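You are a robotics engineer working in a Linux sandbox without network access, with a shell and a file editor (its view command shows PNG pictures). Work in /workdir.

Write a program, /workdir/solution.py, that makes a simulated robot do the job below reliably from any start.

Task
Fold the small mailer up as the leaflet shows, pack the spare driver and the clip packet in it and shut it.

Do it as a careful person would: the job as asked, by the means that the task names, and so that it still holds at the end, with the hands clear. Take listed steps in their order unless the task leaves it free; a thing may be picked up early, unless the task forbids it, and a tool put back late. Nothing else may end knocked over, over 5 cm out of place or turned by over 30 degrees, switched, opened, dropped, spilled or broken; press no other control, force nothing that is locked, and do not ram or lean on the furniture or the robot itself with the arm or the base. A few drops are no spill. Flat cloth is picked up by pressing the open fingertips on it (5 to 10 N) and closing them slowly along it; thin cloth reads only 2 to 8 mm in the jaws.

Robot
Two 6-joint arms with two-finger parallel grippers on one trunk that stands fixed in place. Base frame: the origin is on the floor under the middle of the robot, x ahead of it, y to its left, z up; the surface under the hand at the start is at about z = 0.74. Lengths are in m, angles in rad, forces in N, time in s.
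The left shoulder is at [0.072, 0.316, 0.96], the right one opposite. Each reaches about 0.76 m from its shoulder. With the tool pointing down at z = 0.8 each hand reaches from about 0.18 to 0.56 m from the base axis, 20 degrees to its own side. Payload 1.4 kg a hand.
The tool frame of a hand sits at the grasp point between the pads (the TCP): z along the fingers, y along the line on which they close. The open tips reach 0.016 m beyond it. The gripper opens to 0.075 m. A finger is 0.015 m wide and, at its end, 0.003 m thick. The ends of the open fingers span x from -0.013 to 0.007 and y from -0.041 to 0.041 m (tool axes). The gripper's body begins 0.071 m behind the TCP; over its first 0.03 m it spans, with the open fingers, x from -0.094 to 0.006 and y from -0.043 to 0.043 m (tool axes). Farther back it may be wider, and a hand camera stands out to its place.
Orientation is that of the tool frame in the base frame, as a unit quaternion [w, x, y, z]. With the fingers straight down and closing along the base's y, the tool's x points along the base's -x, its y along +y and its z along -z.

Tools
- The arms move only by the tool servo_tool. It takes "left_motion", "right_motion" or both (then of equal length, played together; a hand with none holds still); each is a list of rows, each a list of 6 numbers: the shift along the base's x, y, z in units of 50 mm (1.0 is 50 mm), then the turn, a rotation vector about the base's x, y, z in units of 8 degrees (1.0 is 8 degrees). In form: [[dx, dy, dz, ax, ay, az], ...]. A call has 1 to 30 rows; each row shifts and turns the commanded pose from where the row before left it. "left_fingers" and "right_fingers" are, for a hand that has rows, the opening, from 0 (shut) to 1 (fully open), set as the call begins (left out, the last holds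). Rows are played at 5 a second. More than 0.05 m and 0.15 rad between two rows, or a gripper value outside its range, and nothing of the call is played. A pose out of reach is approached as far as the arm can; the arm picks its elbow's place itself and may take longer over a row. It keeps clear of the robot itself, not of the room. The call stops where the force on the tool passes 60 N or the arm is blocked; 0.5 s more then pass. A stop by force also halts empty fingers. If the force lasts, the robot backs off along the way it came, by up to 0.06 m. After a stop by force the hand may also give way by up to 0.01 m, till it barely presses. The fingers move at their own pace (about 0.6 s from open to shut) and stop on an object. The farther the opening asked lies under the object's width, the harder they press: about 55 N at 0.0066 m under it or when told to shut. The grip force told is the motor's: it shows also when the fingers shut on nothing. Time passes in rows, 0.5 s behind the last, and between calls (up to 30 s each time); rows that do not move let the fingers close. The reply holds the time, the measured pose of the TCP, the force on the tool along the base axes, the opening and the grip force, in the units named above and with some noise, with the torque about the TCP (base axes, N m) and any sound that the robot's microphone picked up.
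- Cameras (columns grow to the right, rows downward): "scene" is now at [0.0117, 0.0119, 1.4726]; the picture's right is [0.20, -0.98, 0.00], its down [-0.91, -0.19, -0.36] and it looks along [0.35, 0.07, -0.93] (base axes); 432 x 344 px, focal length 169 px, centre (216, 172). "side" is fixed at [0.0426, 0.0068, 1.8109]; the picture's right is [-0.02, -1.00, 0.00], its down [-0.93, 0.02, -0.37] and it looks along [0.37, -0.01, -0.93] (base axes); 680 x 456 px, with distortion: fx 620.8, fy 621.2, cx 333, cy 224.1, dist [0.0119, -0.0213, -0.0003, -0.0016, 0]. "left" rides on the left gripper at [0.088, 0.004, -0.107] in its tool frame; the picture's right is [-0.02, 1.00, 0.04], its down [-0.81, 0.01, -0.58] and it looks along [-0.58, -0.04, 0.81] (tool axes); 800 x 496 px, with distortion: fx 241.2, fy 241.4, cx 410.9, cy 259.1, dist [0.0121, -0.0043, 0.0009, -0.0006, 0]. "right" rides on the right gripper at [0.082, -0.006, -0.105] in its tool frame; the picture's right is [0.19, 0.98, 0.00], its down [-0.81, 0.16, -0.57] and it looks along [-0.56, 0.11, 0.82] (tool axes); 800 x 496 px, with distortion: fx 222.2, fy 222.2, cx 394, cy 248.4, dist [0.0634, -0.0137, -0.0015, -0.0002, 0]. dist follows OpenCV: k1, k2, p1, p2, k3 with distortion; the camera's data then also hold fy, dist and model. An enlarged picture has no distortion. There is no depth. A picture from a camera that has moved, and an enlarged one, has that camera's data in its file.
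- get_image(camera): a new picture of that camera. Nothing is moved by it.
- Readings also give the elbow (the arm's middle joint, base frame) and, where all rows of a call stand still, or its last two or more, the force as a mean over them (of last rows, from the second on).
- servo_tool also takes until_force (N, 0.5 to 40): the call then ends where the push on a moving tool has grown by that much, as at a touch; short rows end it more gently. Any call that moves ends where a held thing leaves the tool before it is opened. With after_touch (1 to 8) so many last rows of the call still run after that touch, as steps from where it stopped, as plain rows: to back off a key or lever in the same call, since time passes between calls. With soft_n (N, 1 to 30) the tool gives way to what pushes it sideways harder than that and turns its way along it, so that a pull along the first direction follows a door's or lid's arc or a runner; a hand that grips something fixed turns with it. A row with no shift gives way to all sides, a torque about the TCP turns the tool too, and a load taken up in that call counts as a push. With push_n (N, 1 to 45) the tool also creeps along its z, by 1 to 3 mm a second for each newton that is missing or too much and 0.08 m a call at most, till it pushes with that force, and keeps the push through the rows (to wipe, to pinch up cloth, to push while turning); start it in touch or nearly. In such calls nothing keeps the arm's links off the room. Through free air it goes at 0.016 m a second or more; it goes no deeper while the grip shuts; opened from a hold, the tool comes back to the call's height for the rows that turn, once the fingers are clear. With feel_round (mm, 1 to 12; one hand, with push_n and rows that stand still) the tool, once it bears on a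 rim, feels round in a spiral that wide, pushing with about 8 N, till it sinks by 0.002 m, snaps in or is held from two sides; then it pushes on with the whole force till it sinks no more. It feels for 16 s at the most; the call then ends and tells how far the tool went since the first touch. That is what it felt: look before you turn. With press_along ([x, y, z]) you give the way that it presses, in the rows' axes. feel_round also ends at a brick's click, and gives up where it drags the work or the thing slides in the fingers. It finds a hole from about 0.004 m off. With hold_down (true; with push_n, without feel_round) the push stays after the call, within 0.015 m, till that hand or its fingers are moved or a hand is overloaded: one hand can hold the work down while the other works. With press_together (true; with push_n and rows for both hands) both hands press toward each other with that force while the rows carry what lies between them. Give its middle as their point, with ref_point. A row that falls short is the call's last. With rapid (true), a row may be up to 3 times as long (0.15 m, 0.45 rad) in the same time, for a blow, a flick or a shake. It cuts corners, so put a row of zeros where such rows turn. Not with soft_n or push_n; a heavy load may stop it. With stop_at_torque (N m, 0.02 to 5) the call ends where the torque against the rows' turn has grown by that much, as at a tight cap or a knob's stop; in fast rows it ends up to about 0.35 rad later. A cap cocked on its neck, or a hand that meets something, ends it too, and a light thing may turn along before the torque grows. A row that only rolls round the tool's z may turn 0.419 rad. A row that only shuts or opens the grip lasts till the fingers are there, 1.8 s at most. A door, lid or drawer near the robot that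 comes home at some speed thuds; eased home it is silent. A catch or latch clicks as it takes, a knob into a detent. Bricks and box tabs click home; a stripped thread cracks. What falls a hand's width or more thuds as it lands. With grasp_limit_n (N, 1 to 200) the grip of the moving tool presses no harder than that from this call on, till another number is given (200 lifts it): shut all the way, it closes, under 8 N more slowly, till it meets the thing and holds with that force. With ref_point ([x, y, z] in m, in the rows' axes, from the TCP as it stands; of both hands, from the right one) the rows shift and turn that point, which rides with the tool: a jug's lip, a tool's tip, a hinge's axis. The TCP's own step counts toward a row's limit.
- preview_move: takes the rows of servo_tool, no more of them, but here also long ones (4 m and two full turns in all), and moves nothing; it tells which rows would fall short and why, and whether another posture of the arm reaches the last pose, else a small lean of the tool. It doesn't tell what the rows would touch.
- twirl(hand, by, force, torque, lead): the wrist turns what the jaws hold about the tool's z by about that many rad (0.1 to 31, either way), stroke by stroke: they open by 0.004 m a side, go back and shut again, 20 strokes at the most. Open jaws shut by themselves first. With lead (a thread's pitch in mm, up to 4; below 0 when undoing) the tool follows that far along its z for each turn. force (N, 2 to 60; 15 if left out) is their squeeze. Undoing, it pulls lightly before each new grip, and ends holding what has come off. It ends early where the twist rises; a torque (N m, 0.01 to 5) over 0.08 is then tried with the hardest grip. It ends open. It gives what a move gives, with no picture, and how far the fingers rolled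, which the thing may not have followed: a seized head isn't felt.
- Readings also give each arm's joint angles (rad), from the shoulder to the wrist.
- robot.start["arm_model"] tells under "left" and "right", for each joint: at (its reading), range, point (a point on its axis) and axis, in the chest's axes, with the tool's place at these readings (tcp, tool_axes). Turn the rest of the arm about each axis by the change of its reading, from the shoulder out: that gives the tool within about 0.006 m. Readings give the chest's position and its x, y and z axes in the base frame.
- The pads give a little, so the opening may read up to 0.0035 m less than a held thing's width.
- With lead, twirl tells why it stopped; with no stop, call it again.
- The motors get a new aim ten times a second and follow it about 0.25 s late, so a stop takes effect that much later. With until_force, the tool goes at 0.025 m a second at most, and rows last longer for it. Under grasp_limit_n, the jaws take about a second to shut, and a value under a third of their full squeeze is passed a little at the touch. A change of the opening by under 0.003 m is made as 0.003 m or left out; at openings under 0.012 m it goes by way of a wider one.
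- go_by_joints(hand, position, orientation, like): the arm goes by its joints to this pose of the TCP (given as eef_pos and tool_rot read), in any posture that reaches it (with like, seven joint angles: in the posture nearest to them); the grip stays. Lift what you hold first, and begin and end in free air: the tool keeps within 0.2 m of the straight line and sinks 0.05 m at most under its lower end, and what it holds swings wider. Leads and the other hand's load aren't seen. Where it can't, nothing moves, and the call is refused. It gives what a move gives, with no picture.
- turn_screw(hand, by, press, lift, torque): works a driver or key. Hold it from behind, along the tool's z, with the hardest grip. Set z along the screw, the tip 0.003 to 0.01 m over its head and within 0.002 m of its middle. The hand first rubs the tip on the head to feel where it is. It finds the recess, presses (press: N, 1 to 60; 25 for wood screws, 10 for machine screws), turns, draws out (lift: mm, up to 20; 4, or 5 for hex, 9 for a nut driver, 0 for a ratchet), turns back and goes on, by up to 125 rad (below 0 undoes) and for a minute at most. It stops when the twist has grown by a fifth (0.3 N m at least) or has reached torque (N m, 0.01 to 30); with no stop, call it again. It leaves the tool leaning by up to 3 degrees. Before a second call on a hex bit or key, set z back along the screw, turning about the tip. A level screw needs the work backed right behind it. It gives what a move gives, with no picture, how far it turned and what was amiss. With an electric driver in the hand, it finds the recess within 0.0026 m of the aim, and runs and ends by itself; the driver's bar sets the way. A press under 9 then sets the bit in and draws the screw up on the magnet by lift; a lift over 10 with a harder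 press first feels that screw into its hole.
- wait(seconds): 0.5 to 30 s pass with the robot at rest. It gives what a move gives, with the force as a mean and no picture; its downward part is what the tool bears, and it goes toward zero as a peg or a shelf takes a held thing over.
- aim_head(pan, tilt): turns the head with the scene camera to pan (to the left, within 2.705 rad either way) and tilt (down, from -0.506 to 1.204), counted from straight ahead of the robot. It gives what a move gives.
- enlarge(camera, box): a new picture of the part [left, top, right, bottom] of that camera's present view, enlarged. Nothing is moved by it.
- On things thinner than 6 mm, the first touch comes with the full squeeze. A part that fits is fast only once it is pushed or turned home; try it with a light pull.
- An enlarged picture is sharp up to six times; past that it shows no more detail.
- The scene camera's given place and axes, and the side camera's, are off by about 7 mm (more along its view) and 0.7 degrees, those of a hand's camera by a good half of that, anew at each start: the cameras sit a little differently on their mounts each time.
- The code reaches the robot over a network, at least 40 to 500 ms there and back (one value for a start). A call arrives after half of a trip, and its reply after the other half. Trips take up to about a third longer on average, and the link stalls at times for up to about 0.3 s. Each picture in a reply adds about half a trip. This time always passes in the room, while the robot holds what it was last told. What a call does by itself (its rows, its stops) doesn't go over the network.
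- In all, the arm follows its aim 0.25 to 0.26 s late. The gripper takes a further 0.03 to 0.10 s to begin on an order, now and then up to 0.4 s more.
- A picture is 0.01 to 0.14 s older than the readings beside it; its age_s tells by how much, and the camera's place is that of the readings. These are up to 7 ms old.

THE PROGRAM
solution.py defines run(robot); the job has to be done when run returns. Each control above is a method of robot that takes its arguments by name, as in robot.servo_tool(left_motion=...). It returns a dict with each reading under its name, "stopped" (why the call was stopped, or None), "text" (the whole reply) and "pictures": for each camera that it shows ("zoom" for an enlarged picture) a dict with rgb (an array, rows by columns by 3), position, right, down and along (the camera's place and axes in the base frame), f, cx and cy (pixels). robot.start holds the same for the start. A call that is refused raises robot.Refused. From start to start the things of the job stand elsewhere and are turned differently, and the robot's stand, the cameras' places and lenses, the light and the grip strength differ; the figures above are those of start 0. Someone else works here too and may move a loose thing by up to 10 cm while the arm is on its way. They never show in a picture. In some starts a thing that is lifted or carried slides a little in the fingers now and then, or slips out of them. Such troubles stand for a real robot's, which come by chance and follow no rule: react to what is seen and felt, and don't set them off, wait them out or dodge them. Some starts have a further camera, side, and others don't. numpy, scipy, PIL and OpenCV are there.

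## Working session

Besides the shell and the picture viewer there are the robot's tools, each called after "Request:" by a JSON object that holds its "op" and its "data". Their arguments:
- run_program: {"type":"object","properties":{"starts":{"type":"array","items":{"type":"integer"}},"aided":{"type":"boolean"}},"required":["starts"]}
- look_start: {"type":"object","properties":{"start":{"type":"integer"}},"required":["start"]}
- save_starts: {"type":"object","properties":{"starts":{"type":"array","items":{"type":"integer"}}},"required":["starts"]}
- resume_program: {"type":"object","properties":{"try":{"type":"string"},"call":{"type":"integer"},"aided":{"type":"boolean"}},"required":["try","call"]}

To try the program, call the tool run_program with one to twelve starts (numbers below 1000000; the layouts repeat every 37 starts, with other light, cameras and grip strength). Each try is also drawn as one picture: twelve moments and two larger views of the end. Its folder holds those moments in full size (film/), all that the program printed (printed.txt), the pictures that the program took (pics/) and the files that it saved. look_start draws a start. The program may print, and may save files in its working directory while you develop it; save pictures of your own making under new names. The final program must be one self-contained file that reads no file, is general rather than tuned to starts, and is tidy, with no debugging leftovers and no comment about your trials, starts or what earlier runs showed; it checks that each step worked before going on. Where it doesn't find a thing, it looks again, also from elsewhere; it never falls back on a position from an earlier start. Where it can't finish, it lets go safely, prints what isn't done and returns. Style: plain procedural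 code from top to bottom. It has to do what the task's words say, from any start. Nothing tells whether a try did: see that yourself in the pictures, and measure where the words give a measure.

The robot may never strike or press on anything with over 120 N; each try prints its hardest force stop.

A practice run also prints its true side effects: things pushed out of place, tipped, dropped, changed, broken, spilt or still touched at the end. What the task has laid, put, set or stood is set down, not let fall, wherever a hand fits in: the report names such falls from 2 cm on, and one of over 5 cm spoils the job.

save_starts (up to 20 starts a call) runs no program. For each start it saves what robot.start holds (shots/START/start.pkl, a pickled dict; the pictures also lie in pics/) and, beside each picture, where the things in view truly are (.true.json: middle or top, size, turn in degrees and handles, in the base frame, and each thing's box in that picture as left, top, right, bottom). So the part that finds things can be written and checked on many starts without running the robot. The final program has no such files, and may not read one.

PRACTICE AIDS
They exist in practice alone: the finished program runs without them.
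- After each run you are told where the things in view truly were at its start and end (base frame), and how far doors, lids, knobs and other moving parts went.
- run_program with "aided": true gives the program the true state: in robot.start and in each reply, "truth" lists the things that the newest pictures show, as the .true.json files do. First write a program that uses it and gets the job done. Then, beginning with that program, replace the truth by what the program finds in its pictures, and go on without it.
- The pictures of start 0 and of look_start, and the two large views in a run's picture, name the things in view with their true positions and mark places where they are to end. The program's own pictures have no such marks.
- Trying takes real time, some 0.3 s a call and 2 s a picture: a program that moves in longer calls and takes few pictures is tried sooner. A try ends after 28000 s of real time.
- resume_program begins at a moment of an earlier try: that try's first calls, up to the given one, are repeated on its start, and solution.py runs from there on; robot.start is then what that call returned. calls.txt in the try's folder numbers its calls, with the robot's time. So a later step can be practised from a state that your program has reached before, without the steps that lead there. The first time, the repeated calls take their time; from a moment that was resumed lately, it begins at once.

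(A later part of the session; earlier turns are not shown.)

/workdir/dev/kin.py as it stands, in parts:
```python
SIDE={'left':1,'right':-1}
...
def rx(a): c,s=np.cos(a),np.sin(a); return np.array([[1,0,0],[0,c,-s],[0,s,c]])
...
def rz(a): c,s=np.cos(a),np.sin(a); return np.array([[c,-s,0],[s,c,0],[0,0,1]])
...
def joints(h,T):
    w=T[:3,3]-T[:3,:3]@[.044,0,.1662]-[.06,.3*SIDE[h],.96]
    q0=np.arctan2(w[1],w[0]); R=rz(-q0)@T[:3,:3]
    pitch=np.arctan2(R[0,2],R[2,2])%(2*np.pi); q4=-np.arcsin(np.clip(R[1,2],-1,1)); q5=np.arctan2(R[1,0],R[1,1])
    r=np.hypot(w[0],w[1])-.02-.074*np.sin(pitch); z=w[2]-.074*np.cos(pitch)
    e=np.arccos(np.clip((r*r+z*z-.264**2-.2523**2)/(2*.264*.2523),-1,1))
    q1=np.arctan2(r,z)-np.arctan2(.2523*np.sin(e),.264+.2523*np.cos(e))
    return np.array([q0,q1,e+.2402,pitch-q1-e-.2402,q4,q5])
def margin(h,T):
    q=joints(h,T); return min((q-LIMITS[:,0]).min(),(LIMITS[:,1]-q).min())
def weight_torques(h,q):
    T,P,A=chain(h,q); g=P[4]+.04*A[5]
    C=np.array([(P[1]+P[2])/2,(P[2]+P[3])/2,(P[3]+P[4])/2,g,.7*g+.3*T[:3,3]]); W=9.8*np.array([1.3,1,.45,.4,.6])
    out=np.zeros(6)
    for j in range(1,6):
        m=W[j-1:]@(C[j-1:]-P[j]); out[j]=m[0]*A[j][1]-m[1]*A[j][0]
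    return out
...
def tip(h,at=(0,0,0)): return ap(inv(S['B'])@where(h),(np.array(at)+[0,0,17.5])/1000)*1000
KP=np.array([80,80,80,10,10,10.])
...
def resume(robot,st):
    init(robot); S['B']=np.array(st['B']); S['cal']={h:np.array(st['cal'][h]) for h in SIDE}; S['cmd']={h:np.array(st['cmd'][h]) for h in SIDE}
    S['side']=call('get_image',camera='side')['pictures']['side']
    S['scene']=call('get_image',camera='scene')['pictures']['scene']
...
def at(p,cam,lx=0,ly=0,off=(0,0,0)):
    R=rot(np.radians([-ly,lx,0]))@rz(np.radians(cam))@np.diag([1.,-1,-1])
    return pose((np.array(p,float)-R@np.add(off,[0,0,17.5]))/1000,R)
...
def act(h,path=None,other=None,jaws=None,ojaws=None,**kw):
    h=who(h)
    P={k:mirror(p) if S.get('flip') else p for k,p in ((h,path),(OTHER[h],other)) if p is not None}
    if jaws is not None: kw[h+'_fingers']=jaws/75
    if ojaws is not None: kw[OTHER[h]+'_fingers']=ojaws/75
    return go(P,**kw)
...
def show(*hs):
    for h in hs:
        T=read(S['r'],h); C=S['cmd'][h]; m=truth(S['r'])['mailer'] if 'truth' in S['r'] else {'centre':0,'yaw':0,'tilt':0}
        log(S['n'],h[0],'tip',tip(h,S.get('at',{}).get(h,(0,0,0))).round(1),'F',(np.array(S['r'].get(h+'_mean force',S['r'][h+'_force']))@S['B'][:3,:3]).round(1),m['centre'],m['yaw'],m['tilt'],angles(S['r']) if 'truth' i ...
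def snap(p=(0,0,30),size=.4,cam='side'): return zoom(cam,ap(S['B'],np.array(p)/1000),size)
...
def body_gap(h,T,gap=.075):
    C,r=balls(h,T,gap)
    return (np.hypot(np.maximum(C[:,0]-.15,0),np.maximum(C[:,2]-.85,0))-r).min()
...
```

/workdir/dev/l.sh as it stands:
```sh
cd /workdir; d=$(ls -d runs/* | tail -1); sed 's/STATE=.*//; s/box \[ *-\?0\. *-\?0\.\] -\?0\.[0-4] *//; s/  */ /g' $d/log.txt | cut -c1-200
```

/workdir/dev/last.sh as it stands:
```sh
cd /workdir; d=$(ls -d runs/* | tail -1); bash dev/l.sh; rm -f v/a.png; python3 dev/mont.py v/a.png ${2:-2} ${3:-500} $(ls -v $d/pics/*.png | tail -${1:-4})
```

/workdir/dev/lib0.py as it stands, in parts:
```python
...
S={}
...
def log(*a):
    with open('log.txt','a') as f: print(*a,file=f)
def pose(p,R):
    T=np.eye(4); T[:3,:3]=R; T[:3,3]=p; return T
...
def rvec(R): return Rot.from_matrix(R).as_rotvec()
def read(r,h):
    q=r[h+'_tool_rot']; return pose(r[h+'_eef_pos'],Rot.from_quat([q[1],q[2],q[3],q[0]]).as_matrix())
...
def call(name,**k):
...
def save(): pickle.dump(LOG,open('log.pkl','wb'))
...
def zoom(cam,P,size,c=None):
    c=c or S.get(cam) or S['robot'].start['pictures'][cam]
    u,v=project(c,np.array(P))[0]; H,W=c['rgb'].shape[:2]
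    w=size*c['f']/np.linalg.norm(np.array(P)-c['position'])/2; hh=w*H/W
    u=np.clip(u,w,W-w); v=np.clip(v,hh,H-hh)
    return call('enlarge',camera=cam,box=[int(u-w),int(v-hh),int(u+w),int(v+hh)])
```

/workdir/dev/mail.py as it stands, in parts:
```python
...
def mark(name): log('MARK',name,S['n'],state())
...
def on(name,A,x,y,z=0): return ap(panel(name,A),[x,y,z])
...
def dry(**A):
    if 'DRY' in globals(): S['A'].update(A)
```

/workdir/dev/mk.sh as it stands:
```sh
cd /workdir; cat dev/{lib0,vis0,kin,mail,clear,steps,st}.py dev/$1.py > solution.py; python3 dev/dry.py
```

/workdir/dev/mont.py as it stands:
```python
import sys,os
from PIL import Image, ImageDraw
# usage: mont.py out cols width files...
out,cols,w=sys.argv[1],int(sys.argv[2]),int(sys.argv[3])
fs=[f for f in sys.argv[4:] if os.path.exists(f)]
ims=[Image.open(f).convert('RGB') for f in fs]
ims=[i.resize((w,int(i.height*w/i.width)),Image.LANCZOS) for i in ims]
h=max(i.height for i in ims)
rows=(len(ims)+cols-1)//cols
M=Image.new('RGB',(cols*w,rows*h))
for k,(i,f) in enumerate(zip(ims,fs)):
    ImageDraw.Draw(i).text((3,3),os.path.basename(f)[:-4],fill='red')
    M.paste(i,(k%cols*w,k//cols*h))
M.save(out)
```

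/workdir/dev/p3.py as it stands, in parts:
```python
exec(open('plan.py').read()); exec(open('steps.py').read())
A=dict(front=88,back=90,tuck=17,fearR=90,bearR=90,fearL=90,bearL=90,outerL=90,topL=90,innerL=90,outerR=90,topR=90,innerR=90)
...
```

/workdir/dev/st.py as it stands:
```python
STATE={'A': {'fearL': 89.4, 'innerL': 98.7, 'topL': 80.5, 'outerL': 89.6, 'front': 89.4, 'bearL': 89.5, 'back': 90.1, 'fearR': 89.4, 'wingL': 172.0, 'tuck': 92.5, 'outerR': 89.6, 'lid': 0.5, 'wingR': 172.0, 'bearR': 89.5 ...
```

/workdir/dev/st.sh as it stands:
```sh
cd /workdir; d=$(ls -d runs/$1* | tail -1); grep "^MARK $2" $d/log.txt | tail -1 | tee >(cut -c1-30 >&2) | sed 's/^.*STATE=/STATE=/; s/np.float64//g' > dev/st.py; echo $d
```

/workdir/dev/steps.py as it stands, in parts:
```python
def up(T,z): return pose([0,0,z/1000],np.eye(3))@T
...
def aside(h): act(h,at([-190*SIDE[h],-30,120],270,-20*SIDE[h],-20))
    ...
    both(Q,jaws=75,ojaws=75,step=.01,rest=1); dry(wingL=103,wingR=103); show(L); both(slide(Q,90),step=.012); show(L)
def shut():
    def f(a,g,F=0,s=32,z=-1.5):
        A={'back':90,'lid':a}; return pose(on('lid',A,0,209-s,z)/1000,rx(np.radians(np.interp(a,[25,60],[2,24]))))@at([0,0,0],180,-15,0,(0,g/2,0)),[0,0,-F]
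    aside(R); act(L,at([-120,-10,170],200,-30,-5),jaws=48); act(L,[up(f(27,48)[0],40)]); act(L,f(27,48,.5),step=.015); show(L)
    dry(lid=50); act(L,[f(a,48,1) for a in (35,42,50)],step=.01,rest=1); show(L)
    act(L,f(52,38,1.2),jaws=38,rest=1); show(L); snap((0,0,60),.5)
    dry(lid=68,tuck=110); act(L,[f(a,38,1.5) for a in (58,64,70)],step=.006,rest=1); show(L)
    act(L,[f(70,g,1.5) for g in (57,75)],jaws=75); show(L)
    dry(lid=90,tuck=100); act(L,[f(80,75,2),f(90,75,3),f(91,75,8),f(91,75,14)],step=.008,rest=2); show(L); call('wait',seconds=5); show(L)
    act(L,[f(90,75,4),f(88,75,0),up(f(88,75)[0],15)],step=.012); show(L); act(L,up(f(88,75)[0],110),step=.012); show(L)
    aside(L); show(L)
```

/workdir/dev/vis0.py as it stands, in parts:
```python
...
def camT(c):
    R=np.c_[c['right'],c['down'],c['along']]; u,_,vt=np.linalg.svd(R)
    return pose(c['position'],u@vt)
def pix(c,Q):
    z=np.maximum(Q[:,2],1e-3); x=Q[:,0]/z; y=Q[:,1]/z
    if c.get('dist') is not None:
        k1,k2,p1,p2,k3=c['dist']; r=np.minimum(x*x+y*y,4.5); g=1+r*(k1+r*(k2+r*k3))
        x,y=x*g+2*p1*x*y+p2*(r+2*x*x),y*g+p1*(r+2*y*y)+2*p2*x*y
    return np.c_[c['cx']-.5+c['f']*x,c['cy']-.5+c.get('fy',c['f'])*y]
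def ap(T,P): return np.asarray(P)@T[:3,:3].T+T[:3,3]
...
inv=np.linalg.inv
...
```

View /workdir/v/a.png

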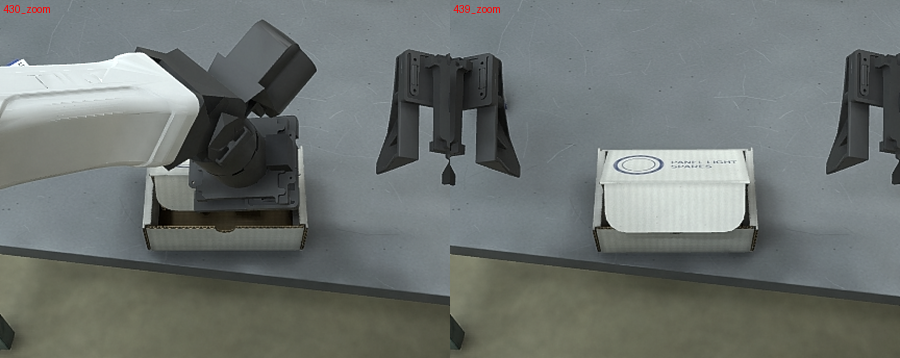

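```bash
cd /workdir/dev; python3 - <<'E'
s=open('steps.py').read()
s=s[:s.index('def shut():')]+'''def shut():
    def f(a,g,F=0,t=None):
        A={'back':90,'lid':a}; return pose(on('lid',A,0,209-29,-1.5)/1000,rx(np.radians(np.interp(a,[25,60],[2,24]) if t is None else t)))@at([0,0,0],180,-15,0,(0,g/2,0)),[0,0,-F]
    aside(R); act(L,at([-120,-10,170],200,-30,-5),jaws=44); act(L,[up(f(25,44)[0],40)]); act(L,f(25,44,.5),step=.015); show(L)
    dry(lid=50); act(L,[f(a,44,1.3) for a in (35,42,50)],step=.01,rest=1); show(L)
    act(L,f(52,34,2.5),jaws=34,rest=1); show(L)
    dry(lid=68,tuck=110); act(L,[f(a,34,3) for a in (58,64,72)],step=.006,rest=1); show(L)
    for F in (4,5,6,8):
        if tip(L)[2]<ap(f(72,34)[0],[0,0,.0175])[2]*1000+2: break
        act(L,f(72,34,F),rest=1); show(L)
    snap((0,0,60),.5)
    for g,t in ((39,14),(50,5),(75,5)): act(L,f(74,g,2.5,t),jaws=g); show(L)
    dry(lid=90,tuck=100); act(L,[f(80,75,3,5),f(90,75,3,5),f(91,75,8,5),f(91,75,14,5)],step=.008,rest=2); show(L); call('wait',seconds=5); show(L)
    act(L,[f(90,75,4,5),f(88,75,0,5),up(f(88,75,0,5)[0],15)],step=.012); show(L); act(L,up(f(88,75,0,5)[0],100),step=.012); show(L)
    aside(L); show(L)
'''
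open('steps.py','w').write(s)
E
cat > f18.py <<'E'
def run(robot):
    resume(robot,STATE); S['flip']=False
    shut(); snap((0,0,60),.5); mark('shut')
E
cd ..; bash dev/st.sh 066 bend; bash dev/mk.sh f18
```

```text
runs/066_start14
HIT 368 left {'f:tuck': (-1, 0)}
HIT 370 left {'f:tuck': (-1, 0)}
HIT 371 left {'f:lid': (-1, 0), 'f:tuck': (-1, 0)}
HIT 373 left {'f:lid': (-1, 0)}
calls 381MARK bend 363 STATE={'A': {'fe
```

Request:
{"op": "resume_program", "data": {"try": "066_start14", "call": 363, "aided": true}}

```text
start 14: the program ran to its end; ended at 740 s after 19 calls; force stops 0; side effects: none; picture: runs/067_start14/film.png
truly, at the start (base frame, m): small mailer middle [0.47, -0.174, 0.742], turned 15.0 degrees; spare driver middle [0.607, 0.267, 0.75], turned -141.0 degrees; small mailer inside top [0.469, -0.17, 0.743], turned 15.0 degrees; clip packet middle [0.373, -0.358, 0.748], turned -50.0 degrees; small mailer left outer wall middle [0.357, -0.204, 0.742], turned to -0.0 degrees (shut 90.0, open 0.0); small mailer left wall top middle [0.325, -0.212, 0.742], turned to -0.0 degrees (shut 90.0, open 0.0); small mailer left front ear middle [0.387, -0.278, 0.742], turned to -0.0 degrees (shut 90.0, open 0.0); small mailer left inner wall middle [0.295, -0.22, 0.742], turned to -0.0 degrees (shut 90.0, open 0.0); small mailer left back ear middle [0.346, -0.125, 0.742], turned to 0.0 degrees (shut 90.0, open 0.0); small mailer front wall middle [0.491, -0.252, 0.742], turned to 0.0 degrees (shut 90.0, open 0.0); small mailer back wall middle [0.45, -0.096, 0.742], turned to -0.0 degrees (shut 90.0, open 0.0); small mailer left lid wing middle [0.335, -0.044, 0.742], turned to 0.0 degrees (shut 90.0, open 0.0); small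 mailer lid middle [0.43, -0.02, 0.742], turned to -0.0 degrees (shut 90.0, open 0.0); small mailer right front ear middle [0.594, -0.223, 0.742], turned to -0.0 degrees (shut 90.0, open 0.0); small mailer right outer wall middle [0.584, -0.144, 0.742], turned to -0.0 degrees (shut 90.0, open 0.0); small mailer right back ear middle [0.554, -0.07, 0.742], turned to 0.0 degrees (shut 90.0, open 0.0)
truly, at the end (base frame, m): small mailer middle [0.425, 0.005, 0.742], turned -90.0 degrees; spare driver middle [0.607, 0.267, 0.75], turned -141.0 degrees; clip packet middle [0.373, -0.358, 0.748], turned -50.0 degrees; small mailer left wall top middle [0.425, 0.09, 0.801], turned to 80.5 degrees (shut 90.0, open 0.0); small mailer right wall top middle [0.425, -0.08, 0.8], turned to 82.8 degrees (shut 90.0, open 0.0); small mailer left outer wall middle [0.425, 0.093, 0.771], turned to 89.6 degrees (shut 90.0, open 0.0); small mailer right outer wall middle [0.425, -0.084, 0.771], turned to 89.6 degrees (shut 90.0, open 0.0); small mailer left inner wall middle [0.425, 0.086, 0.773], turned to 98.7 degrees (shut 90.0, open 0.0); small mailer right inner wall middle [0.425, -0.077, 0.773], turned to 96.5 degrees (shut 90.0, open 0.0); small mailer left lid wing middle [0.426, 0.077, 0.777], turned to 103.3 degrees (shut 90.0, open 0.0); small mailer right lid wing middle [0.426, -0.067, 0.777], turned to 103.3 degrees (shut 90.0, open 0.0); small mailer lid middle [0.426, 0.005, 0.798], turned to 91.4 degrees (shut 90.0, open 0.0); small mailer tuck flap middle [0.379, 0.005, 0.77], turned to 93.7 degrees (shut 90.0, open 0.0); small mailer front wall middle [0.373, 0.005, 0.771], turned to 89.3 degrees (shut 90.0, open 0.0); small mailer back wall middle [0.476, 0.005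, 0.771], turned to 91.3 degrees (shut 90.0, open 0.0)
truly, parts that move: small mailer left outer wall turns from 90 (shut) to 0 (open) degrees: -0 at the start, -0 to 89.6 on the way, 89.6 at the end; small mailer left wall top turns from 90 (shut) to 0 (open) degrees: -0 at the start, -0 to 80.5 on the way, 80.5 at the end; small mailer left front ear turns from 90 (shut) to 0 (open) degrees: -0 at the start, -0 to -0 on the way, -0 at the end; small mailer left inner wall turns from 90 (shut) to 0 (open) degrees: -0 at the start, -0 to 98.7 on the way, 98.7 at the end; small mailer left back ear turns from 90 (shut) to 0 (open) degrees: 0 at the start, 0 to 0 on the way, 0 at the end; small mailer front wall turns from 90 (shut) to 0 (open) degrees: 0 at the start, 0 to 89.5 on the way, 89.3 at the end; small mailer back wall turns from 90 (shut) to 0 (open) degrees: -0 at the start, -0 to 91.3 on the way, 91.3 at the end; small mailer left lid wing turns from 90 (shut) to 0 (open) degrees: 0 at the start, 0 to 172 on the way, 103.3 at the end
```

```bash
cd /workdir; bash dev/last.sh 2 2 450 | grep -v ARMS | cut -c1-170
```

```text
368 l [ -2.8 -0.8 125.9] F[-0.6 -0.2 1.4] g44.1 fearL=89.4 innerL=98.7 topL=80.5 outerL=89.6 front=89.5 bearL=89.5 back=91.0 fearR=89.4 wingL=103.4 tuck=103.3 outerR=89.6
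369 l [ -2.9 -21.6 97.3] F[-1.3 -1. 0.9] g44.1 tuck=105.8 lid=47.6
370 l [ -2.4 -20.9 95.3] F[ 1.3 -0.5 3.6] g34.9 box [ 0. -1.] 0.3 tuck=115.8 lid=50.7
371 l [ -1.8 -29.6 78.1] F[ 0.2 -0.2 3.1] g34.4 box [ 0. -1.] 0.3 tuck=111.6 lid=66.2
372 l [ -1.9 -31.3 74.3] F[-0.2 0.6 3. ] g34.4 box [ 0. -1.] 0.0 tuck=109.1 lid=69.9
374 l [ -3.5 -33.6 74.7] F[-3.6 -3.2 1.9] g39.7 box [ 0. -1.] 0.0 tuck=103.3
375 l [ -1.9 -36.1 78.1] F[-1.4 -0.5 1.7] g50.6 box [ 0. -1.] 0.1 tuck=103.9 lid=68.9
376 l [ -0.9 -43.5 76.3] F[0.4 2.3 1.4] g74.8 box [ 0. -1.] 0.3 lid=68.1
377 l [ -1.4 -48. 53.7] F[ 0.9 0.4 11.5] g74.8 box [-1. -2.] 0.3 tuck=93.7 lid=91.5
378 l [ -1.4 -48. 53.7] F[ 0.6 0.4 11.3] g74.8 box [-1. -2.] 0.3 
379 l [ -3.8 -54.5 71.3] F[ 0.7 0.1 -1.2] g74.5 box [-1. -2.] 0.3 
380 l [ -2.3 -54.8 156.2] F[-1.4 -0.3 -0.3] g74.5 box [-1. -2.] 0.3 
381 l [-190.7 -30. 121.3] F[ 1.1 0.2 -1.4] g74.5 box [-1. -2.] 0.3 
MARK shut 382 
```

View /workdir/v/a.png

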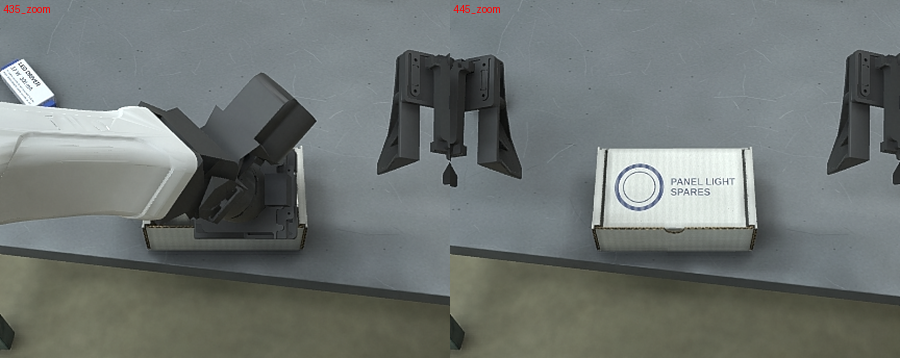

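```bash
cd /workdir; ls -la --time-style=full-iso runs/06[1-7]_start14/log.txt | cut -c30-; python3 - <<'E'
from PIL import Image
import glob,json
for f in sorted(glob.glob('runs/067_start14/pics/*.png')): print(f,Image.open(f).size)
print(open(sorted(glob.glob('runs/067_start14/pics/*zoom.json'))[-1]).read()[:600])
E
ls runs/067_start14 runs/067_start14/pics; cat dev/mont.py dev/util.py; python3 dev/mont.py v/a.png 4 400 $(for i in 0 3 5 7 9 12 16 22 25 28 31 35; do ls shots/$i/pics/*scene.png; done)
```

```text
5 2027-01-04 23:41:21.532796961 +0000 runs/061_start14/log.txt
2 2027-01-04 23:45:27.599823419 +0000 runs/062_start14/log.txt
2 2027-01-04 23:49:36.435912805 +0000 runs/063_start14/log.txt
8 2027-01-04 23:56:19.183175732 +0000 runs/064_start14/log.txt
7 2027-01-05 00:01:28.907076549 +0000 runs/065_start14/log.txt
5 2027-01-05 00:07:26.515145762 +0000 runs/066_start14/log.txt
5 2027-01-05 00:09:22.383140559 +0000 runs/067_start14/log.txt
runs/067_start14/pics/426_scene.png (432, 344)
runs/067_start14/pics/435_zoom.png (432, 344)
runs/067_start14/pics/445_zoom.png (432, 344)
{"position": [0.0281, -0.0002, 1.4859], "right": [-0.0024, -1.0, 0.0], "down": [-0.8416, 0.002, -0.5401], "along": [0.5401, -0.0013, -0.8416], "f": 678.2, "cx": 221.6, "cy": 145.8, "age_s": 0.037}
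runs/067_start14:
calls.txt
film
film.png
log.txt
pics
printed.txt
solution.py

runs/067_start14/pics:
426_scene.json
426_scene.png
435_zoom.json
435_zoom.png
445_zoom.json
445_zoom.png
import sys,os
from PIL import Image, ImageDraw
# usage: mont.py out cols width files...
out,cols,w=sys.argv[1],int(sys.argv[2]),int(sys.argv[3])
fs=[f for f in sys.argv[4:] if os.path.exists(f)]
ims=[Image.open(f).convert('RGB') for f in fs]
ims=[i.resize((w,int(i.height*w/i.width)),Image.LANCZOS) for i in ims]
h=max(i.height for i in ims)
rows=(len(ims)+cols-1)//cols
M=Image.new('RGB',(cols*w,rows*h))
for k,(i,f) in enumerate(zip(ims,fs)):
    ImageDraw.Draw(i).text((3,3),os.path.basename(f)[:-4],fill='red')
    M.paste(i,(k%cols*w,k//cols*h))
M.save(out)
import json,glob,pickle,numpy as np,cv2,os
from PIL import Image
def loadpic(f):
    c=json.load(open(f[:-4]+'.json')); c['rgb']=np.array(Image.open(f).convert('RGB'))
    for k in ('position','right','down','along'): c[k]=np.array(c[k])
    c['file']=f
    return c
def rundir(n): return glob.glob('/workdir/runs/%03d_*'%int(n))[0]
def loadrun(n):
    d=rundir(n); L=pickle.load(open(d+'/log.pkl','rb'))
    fs=[f for f in sorted(glob.glob(d+'/pics/*.png'),key=lambda f:int(os.path.basename(f).split('_')[0])) if not os.path.basename(f).startswith('000')]
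    need=[(e,c) for e in L[1:] for c in e[2]['pictures']]
    fs=fs[len(fs)-len(need):]
    for (e,c),f in zip(need,fs):
        assert f.endswith(c+'.png'),(f,c)
        e[2]['pictures'][c]['rgb']=np.array(Image.open(f).convert('RGB')); e[2]['pictures'][c]['file']=f
    return L
```

View /workdir/v/a.png

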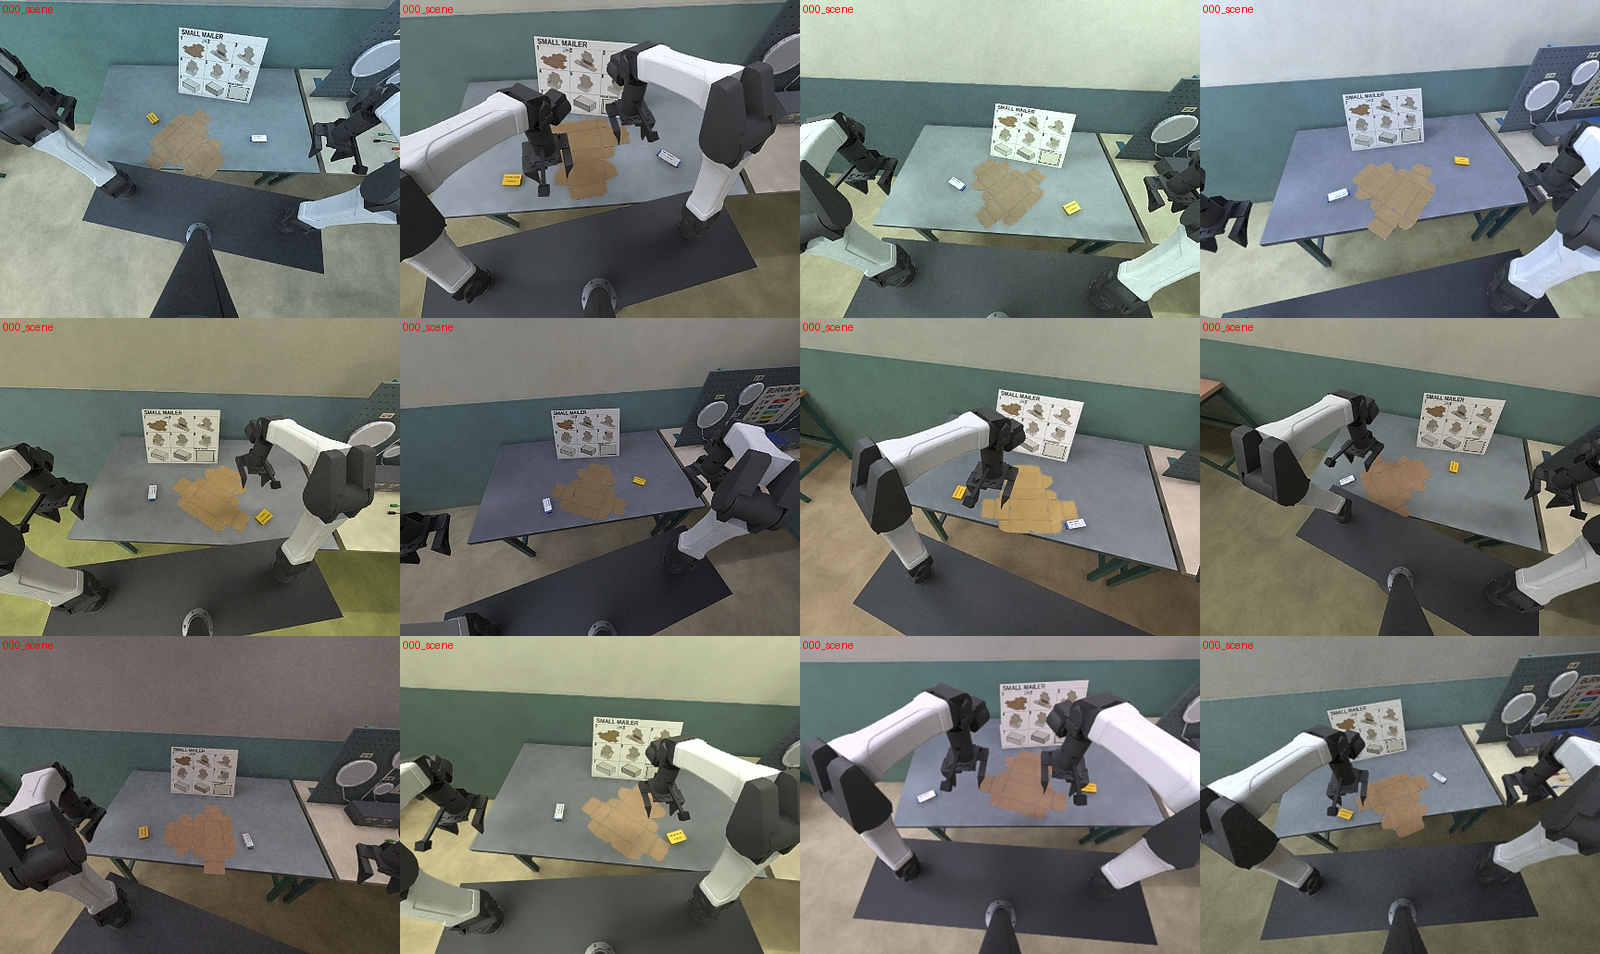

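```bash
cd /workdir; cat dev/lay.py | head -20; python3 - <<'E'
import pickle
s=pickle.load(open('shots/14/start.pkl','rb')); print(s.keys()); print({k:(v if k!='rgb' else v.shape) for k,v in s['pictures']['scene'].items()}); print(s['text'][:300])
import json,glob
for t in json.load(open(glob.glob('shots/14/pics/*scene.true.json')[0]))[:5]: print(t)
E
ls shots | tr '\n' ' '
```

```text
from util import *
exec(open('lib0.py').read()); exec(open('vis0.py').read())
ims=[]
for s in range(36):
    d=pickle.load(open(f'../shots/{s}/start.pkl','rb')); c=d['pictures']['scene']
    X,Y=np.meshgrid(np.arange(.9,.1,-.004),np.arange(.62,-.62,-.004),indexing='ij')
    uv=pix(c,ap(inv(camT(c)),np.c_[X.ravel(),Y.ravel(),np.full(X.size,.74)])).astype(np.float32).reshape(X.shape+(2,))
    im=cv2.remap(c['rgb'],uv,None,cv2.INTER_LINEAR)
    for x in (.2,.3,.4,.5,.6,.7,.8): cv2.line(im,(150,int((.9-x)/.004)),(160,int((.9-x)/.004)),(255,0,0))
    cv2.putText(im,str(s),(3,15),0,.5,(255,255,0))
    ims.append(im)
Image.fromarray(np.vstack([np.hstack(ims[i:i+6]) for i in range(0,36,6)])).save('../v/a.png')
dict_keys(['stopped', 'text', 'clock', 'left_eef_pos', 'left_tool_rot', 'left_force', 'left_torque', 'left_finger_gap', 'left_finger_force', 'left_joint angles', 'left_elbow', 'right_eef_pos', 'right_tool_rot', 'right_force', 'right_torque', 'right_finger_gap', 'right_finger_force', 'right_joint angles', 'right_elbow', 'chest position', 'chest axes', 'head pan, tilt', 'pictures', 'arm_model'])
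{'position': array([ 2.6500e-02, -1.2000e-03,  1.4843e+00]), 'right': array([-0.0172, -0.9999,  0.    ]), 'down': array([-0.853 ,  0.0146, -0.5217]), 'along': array([ 0.5216, -0.009 , -0.8532]), 'f': 181.4, 'cx': 216.0, 'cy': 172.0, 'age_s': 0.024, 'rgb': (344, 432, 3)}
clock: 0.0
left_eef_pos: [0.295, 0.4081, 0.9508]
left_tool_rot: [0.0, -0.001, 1.0, 0.007]
left_force: [-0.7, -0.9, 0.1]
left_torque: [-0.02, 0.03, -0.02]
left_finger_gap: 0.075
left_finger_force: 0.0
left_joint angles: [-0.363, 0.106, 0.0, 1.831, 1.201, 1.585, -0.361]
left_elbow: [0.1051, 0.317, 1.2
0 1 10 11 12 13 14 15 16 17 18 19 2 20 21 22 23 24 25 26 27 28 29 3 30 31 32 33 34 35 36 4 5 6 7 8 9 Traceback (most recent call last):
  File "<stdin>", line 4, in <module>
KeyError: slice(None, 5, None)
```

```bash
cd /workdir/dev; cat > lay.py <<'E'
from util import *
exec(open('lib0.py').read()); exec(open('vis0.py').read())
ims=[]
for s in range(1,37):
    d=pickle.load(open(f'../shots/{s}/start.pkl','rb')); c=d['pictures']['scene']
    X,Y=np.meshgrid(np.arange(1.1,.1,-.006),np.arange(.8,-.8,-.006),indexing='ij')
    uv=pix(c,ap(inv(camT(c)),np.c_[X.ravel(),Y.ravel(),np.full(X.size,.74)])).astype(np.float32).reshape(X.shape+(2,))
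    im=cv2.remap(c['rgb'],uv,None,cv2.INTER_LINEAR)
    for x,y in ((.42,0),(.42,.4),(.42,-.4)): cv2.circle(im,(int((.8-y)/.006),int((1.1-x)/.006)),2,(255,0,0),-1)
    cv2.putText(im,str(s),(3,15),0,.5,(255,255,0))
    ims.append(im)
Image.fromarray(np.vstack([np.hstack(ims[i:i+6]) for i in range(0,36,6)])).save('../v/a.png')
E
python3 lay.py
```

```text
(no output)
```

View /workdir/v/a.png

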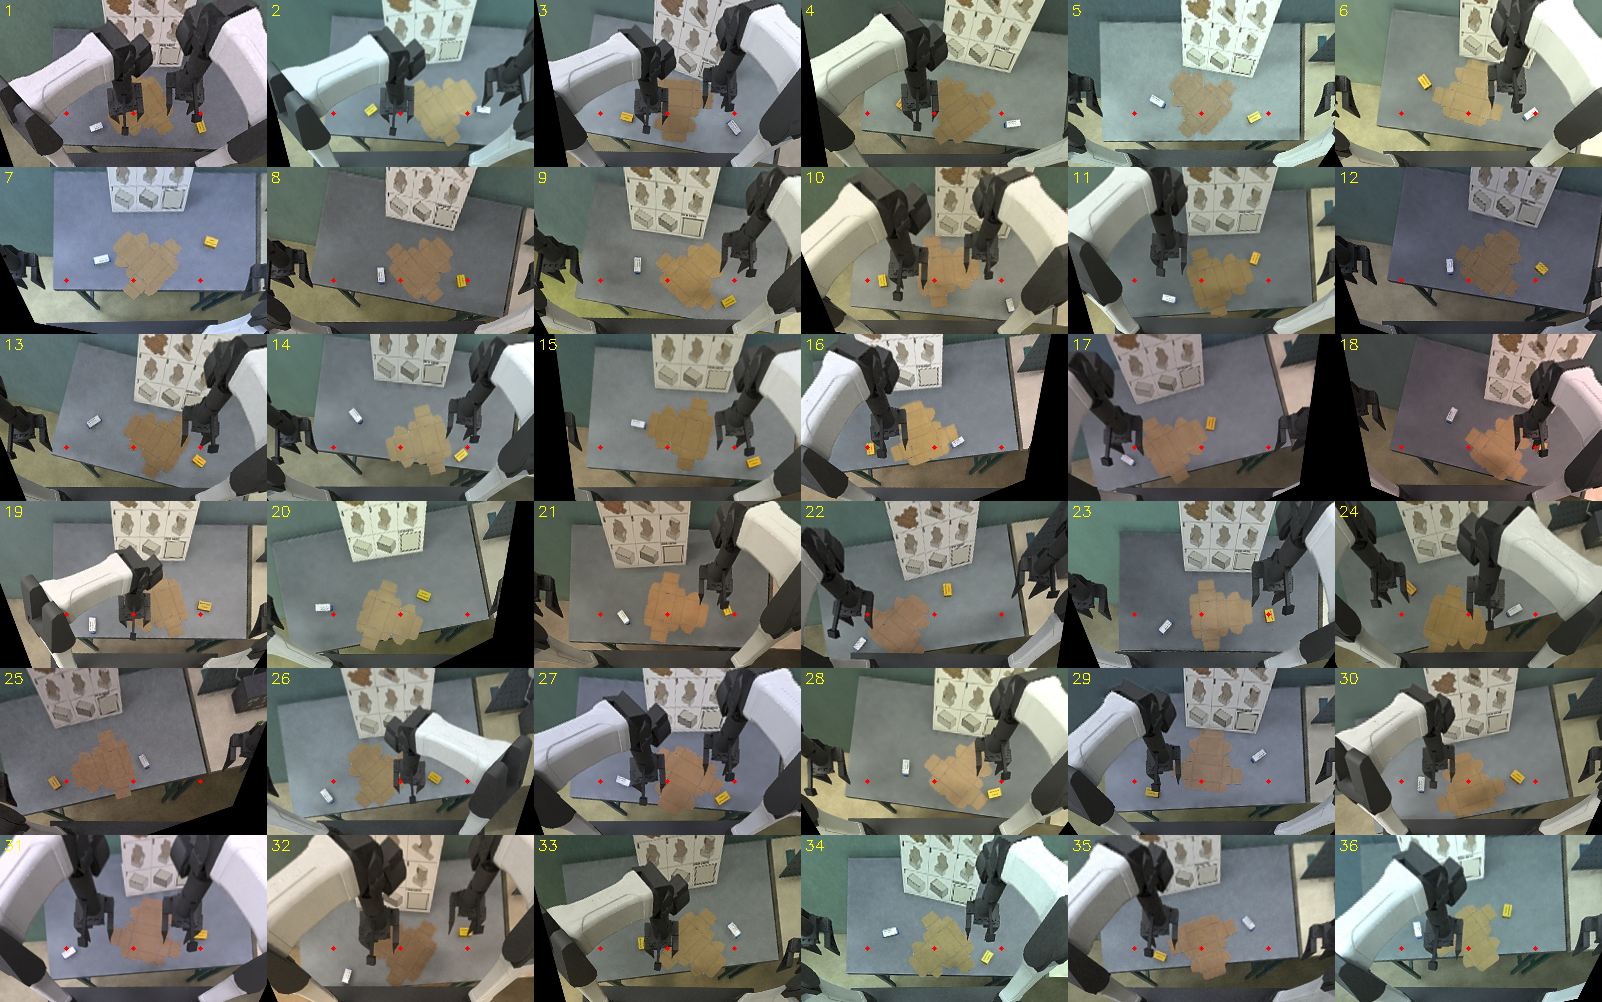

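```bash
cd /workdir/dev; cat > p4.py <<'E'
exec(open('plan.py').read())
import json,glob
S['B']=pose([0,0,.742],np.eye(3))
for s in range(37):
    T={}
    for f in glob.glob(f'../shots/{s}/pics/*.true.json'):
        for t in json.load(open(f))['things']: T[t['name']]=t
    o=[]
    for n in ('spare driver','clip packet'):
        if n not in T: o.append('none'); continue
        t=T[n]; best=[]
        for h in SIDE:
            for a in (0,180):
                for l in range(-50,41,10):
                    for c in (-12,-6,0,6,12):
                        W=S['B']@pose([*t['centre'][:2],.004],rz(np.radians(t['yaw']+a))@rx(np.radians(c)))@at([0,0,0],0,-l,0)
                        if margin(h,W)>.12 and margin(h,pose([0,0,.05],np.eye(3))@W)>.08 and body_gap(h,W)>.025: best.append((abs(l)+4*abs(c),h[0],l,c))
        o.append(f"{t['centre'][:2]} {np.round(np.array(t['size'])*1000).astype(int).tolist()} {min(best)[1:] if best else 'XXXX'}")
    if 'XXXX' in str(o) or ', 0, 0)' not in o[0] or ', 0, 0)' not in o[1]: print(s,*o)
    if len(T)>3 and 'none' not in o: S.setdefault('sum',[]).append(round(1000*(T['spare driver']['size'][1]+T['clip packet']['size'][1])))
print(sorted(S['sum']))
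E
python3 p4.py
```

```text
6 [0.401, -0.362] [94, 36, 19] ('r', 0, 0) [0.589, 0.258] [75, 48, 17] ('l', -20, 0)
7 [0.542, 0.173] [101, 39, 18] ('l', 0, 0) [0.635, -0.465] [70, 45, 17] XXXX
13 [0.572, 0.225] [94, 36, 17] ('l', -10, 0) [0.344, -0.399] [70, 45, 17] ('r', 0, 0)
14 [0.607, 0.267] [97, 37, 18] ('l', -20, 0) [0.373, -0.358] [71, 45, 15] ('r', 0, 0)
17 [0.349, 0.432] [88, 34, 19] ('l', 0, 0) [0.568, -0.057] [72, 46, 15] ('r', -20, 0)
18 [0.605, 0.11] [96, 37, 17] ('l', -30, 0) [0.411, -0.434] [65, 42, 16] ('r', 0, 0)
20 [0.455, 0.47] [101, 39, 17] ('l', 0, 0) [0.531, -0.124] [73, 47, 15] ('r', -10, 0)
22 [0.242, 0.45] [92, 35, 17] ('l', 10, 0) [0.574, -0.064] [70, 45, 15] ('r', -20, 0)
24 [0.429, -0.276] [98, 38, 18] ('r', 0, 0) [0.565, 0.34] [73, 47, 17] ('l', -10, 0)
25 [0.545, -0.057] [89, 34, 19] ('r', -20, 0) [0.412, 0.477] [71, 46, 16] ('l', 0, 0)
29 [0.568, -0.335] [92, 35, 19] ('r', -10, 0) [0.356, 0.294] [75, 48, 17] ('l', 0, 0)
32 [0.244, 0.314] [93, 36, 19] ('l', 10, 0) [0.496, -0.361] [65, 42, 17] ('r', 0, 0)
35 [0.578, -0.269] [94, 36, 19] ('r', -10, 0) [0.379, 0.263] [71, 46, 16] ('l', 0, 0)
36 [0.521, 0.315] [97, 37, 17] ('l', 0, 0) [0.635, -0.21] [70, 45, 16] ('r', -30, 0)
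[76, 76, 76, 76, 77, 77, 78, 78, 78, 79, 79, 79, 80, 80, 80, 80, 80, 81, 82, 82, 82, 82, 82, 82, 83, 83, 83, 83, 84, 84, 84, 85, 85, 85, 86, 86, 87]
```

```bash
cd /workdir/dev; ls ../runs/*/log.pkl | tr '\n' ' '; cat > k3.py <<'E'
exec(open('plan.py').read())
import glob
for f in sorted(glob.glob('../runs/*/log.pkl')):
    Lg=pickle.load(open(f,'rb'))
    for h in SIDE:
        D=[(read(e[2],h),e[3][h]) for e,n in zip(Lg[1:],Lg[2:]) if e[0]=='servo_tool' and n[0]=='get_image' and n[1]['camera']==h and h+'_motion' in e[1]]
        if len(D)<7: continue
        E=np.array([np.r_[(T[:3,3]-C[:3,3])*1000,np.degrees(rvec(T[:3,:3]@C[:3,:3].T))] for T,C in D])
        Q=np.array([(joints(h,T)-joints(h,C))*KP for T,C in D])
        print(f[8:19],h[0],read(Lg[0][2],h)[2,3],E.mean(0).round(1),E.std(0).round(1),Q.std(0).round(2))
        if '032' in f: print(np.c_[Q,[weight_torques(h,joints(h,T))[1:5] for T,C in D]].round(2))
E
python3 k3.py
```

```text
../runs/004_start6/log.pkl ../runs/005_start6/log.pkl ../runs/006_start6/log.pkl ../runs/007_start6/log.pkl ../runs/008_start6/log.pkl ../runs/009_start6/log.pkl ../runs/010_start6/log.pkl ../runs/011_start16/log.pkl ../runs/012_start16/log.pkl ../runs/013_start16/log.pkl ../runs/015_start16/log.pkl ../runs/016_start16/log.pkl ../runs/018_start16/log.pkl ../runs/020_start16/log.pkl ../runs/021_start6/log.pkl ../runs/032_start14/log.pkl 004_start6/ l 1.0131 [-0.8  1.4  0.3 -0.1 -0.1  0. ] [0.9 1.  2.  0.2 0.2 0.2] [0.2  0.47 0.67 0.07 0.03 0.04]
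004_start6/ r 1.0027 [-1.1 -1.6 -0.1  0.1 -0.1 -0.1] [1.  0.9 1.9 0.2 0.3 0.2] [0.2  0.57 0.66 0.06 0.02 0.04]
006_start6/ l 1.0131 [ 0.7  0.9  0.7 -0.  -0.1 -0. ] [1.3 0.7 1.2 0.3 0.2 0.2] [0.25 0.27 0.54 0.05 0.06 0.05]
006_start6/ r 1.0027 [-0.7 -0.   0.1 -0.  -0.1  0. ] [0.9 0.9 0.9 0.1 0.2 0.2] [0.21 0.25 0.28 0.03 0.04 0.02]
011_start16 l 1.0078 [-0.5 -0.2  0.8 -0.  -0.1  0.1] [0.8 0.6 0.8 0.2 0.2 0.1] [0.2  0.23 0.27 0.04 0.04 0.03]
011_start16 r 0.9935 [-0.1 -0.8  1.2 -0.  -0.1 -0.1] [0.4 0.9 1.8 0.2 0.2 0.2] [0.14 0.47 0.54 0.05 0.03 0.04]
021_start6/ l 1.0131 [ 0.5  1.4  0.8 -0.1 -0.1 -0. ] [0.8 0.5 0.3 0.2 0.2 0.2] [0.16 0.21 0.44 0.06 0.05 0.03]
021_start6/ r 1.0027 [ 0.3 -0.2  1.3  0.1 -0.1  0. ] [0.7 0.6 1.  0.2 0.2 0.2] [0.14 0.24 0.31 0.05 0.01 0.04]
032_start14 l 0.9508 [-0.3  1.4  2.6 -0.  -0.2 -0.1] [0.5 0.3 0.5 0.2 0.2 0.3] [0.1  0.24 0.32 0.06 0.03 0.06]
[[ 0.17 -0.66  0.21  0.08  0.   -0.01  9.53  4.83  0.21  0.  ]
 [ 0.32 -1.02  0.67 -0.03  0.01 -0.02 10.34  4.55 -0.    0.07]
 [ 0.14 -0.54  0.44 -0.04 -0.    0.    7.8   4.03  1.06  0.1 ]
 [-0.01 -1.29  1.09 -0.06 -0.06  0.    9.26  4.77  0.58 -0.2 ]
 [ 0.14 -0.69  0.37  0.03  0.01  0.08  9.39  4.81  0.62  0.18]
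 [ 0.09 -0.84 -0.01  0.13  0.01  0.12  8.69  4.13  0.99 -0.22]
 [ 0.28 -0.67  0.45  0.01  0.04  0.12 10.15  4.51  0.   -0.08]]
032_start14 r 0.9524 [-0.2  0.5  5.2  0.1 -0.3  0.1] [1.3 0.8 0.6 0.3 0.2 0.2] [0.25 0.21 0.32 0.06 0.05 0.04]
[[ 0.52 -0.98 -0.14  0.11 -0.01  0.04  8.87  4.77  0.22 -0.  ]
 [-0.26 -1.2   0.35 -0.02 -0.04  0.    9.67  4.44  0.01 -0.07]
 [-0.15 -1.32 -0.35  0.14 -0.   -0.01  7.14  3.9   1.08 -0.07]
 [ 0.18 -1.14  0.04  0.09  0.   -0.06  8.83  4.66  0.52  0.22]
 [ 0.12 -1.16  0.57  0.01  0.05 -0.07  8.68  4.7   0.67 -0.17]
 [ 0.39 -1.57 -0.03  0.16  0.1  -0.04  8.32  4.04  0.94  0.25]
 [ 0.07 -0.87 -0.32  0.14 -0.04 -0.06  9.65  4.43 -0.01  0.07]]
```

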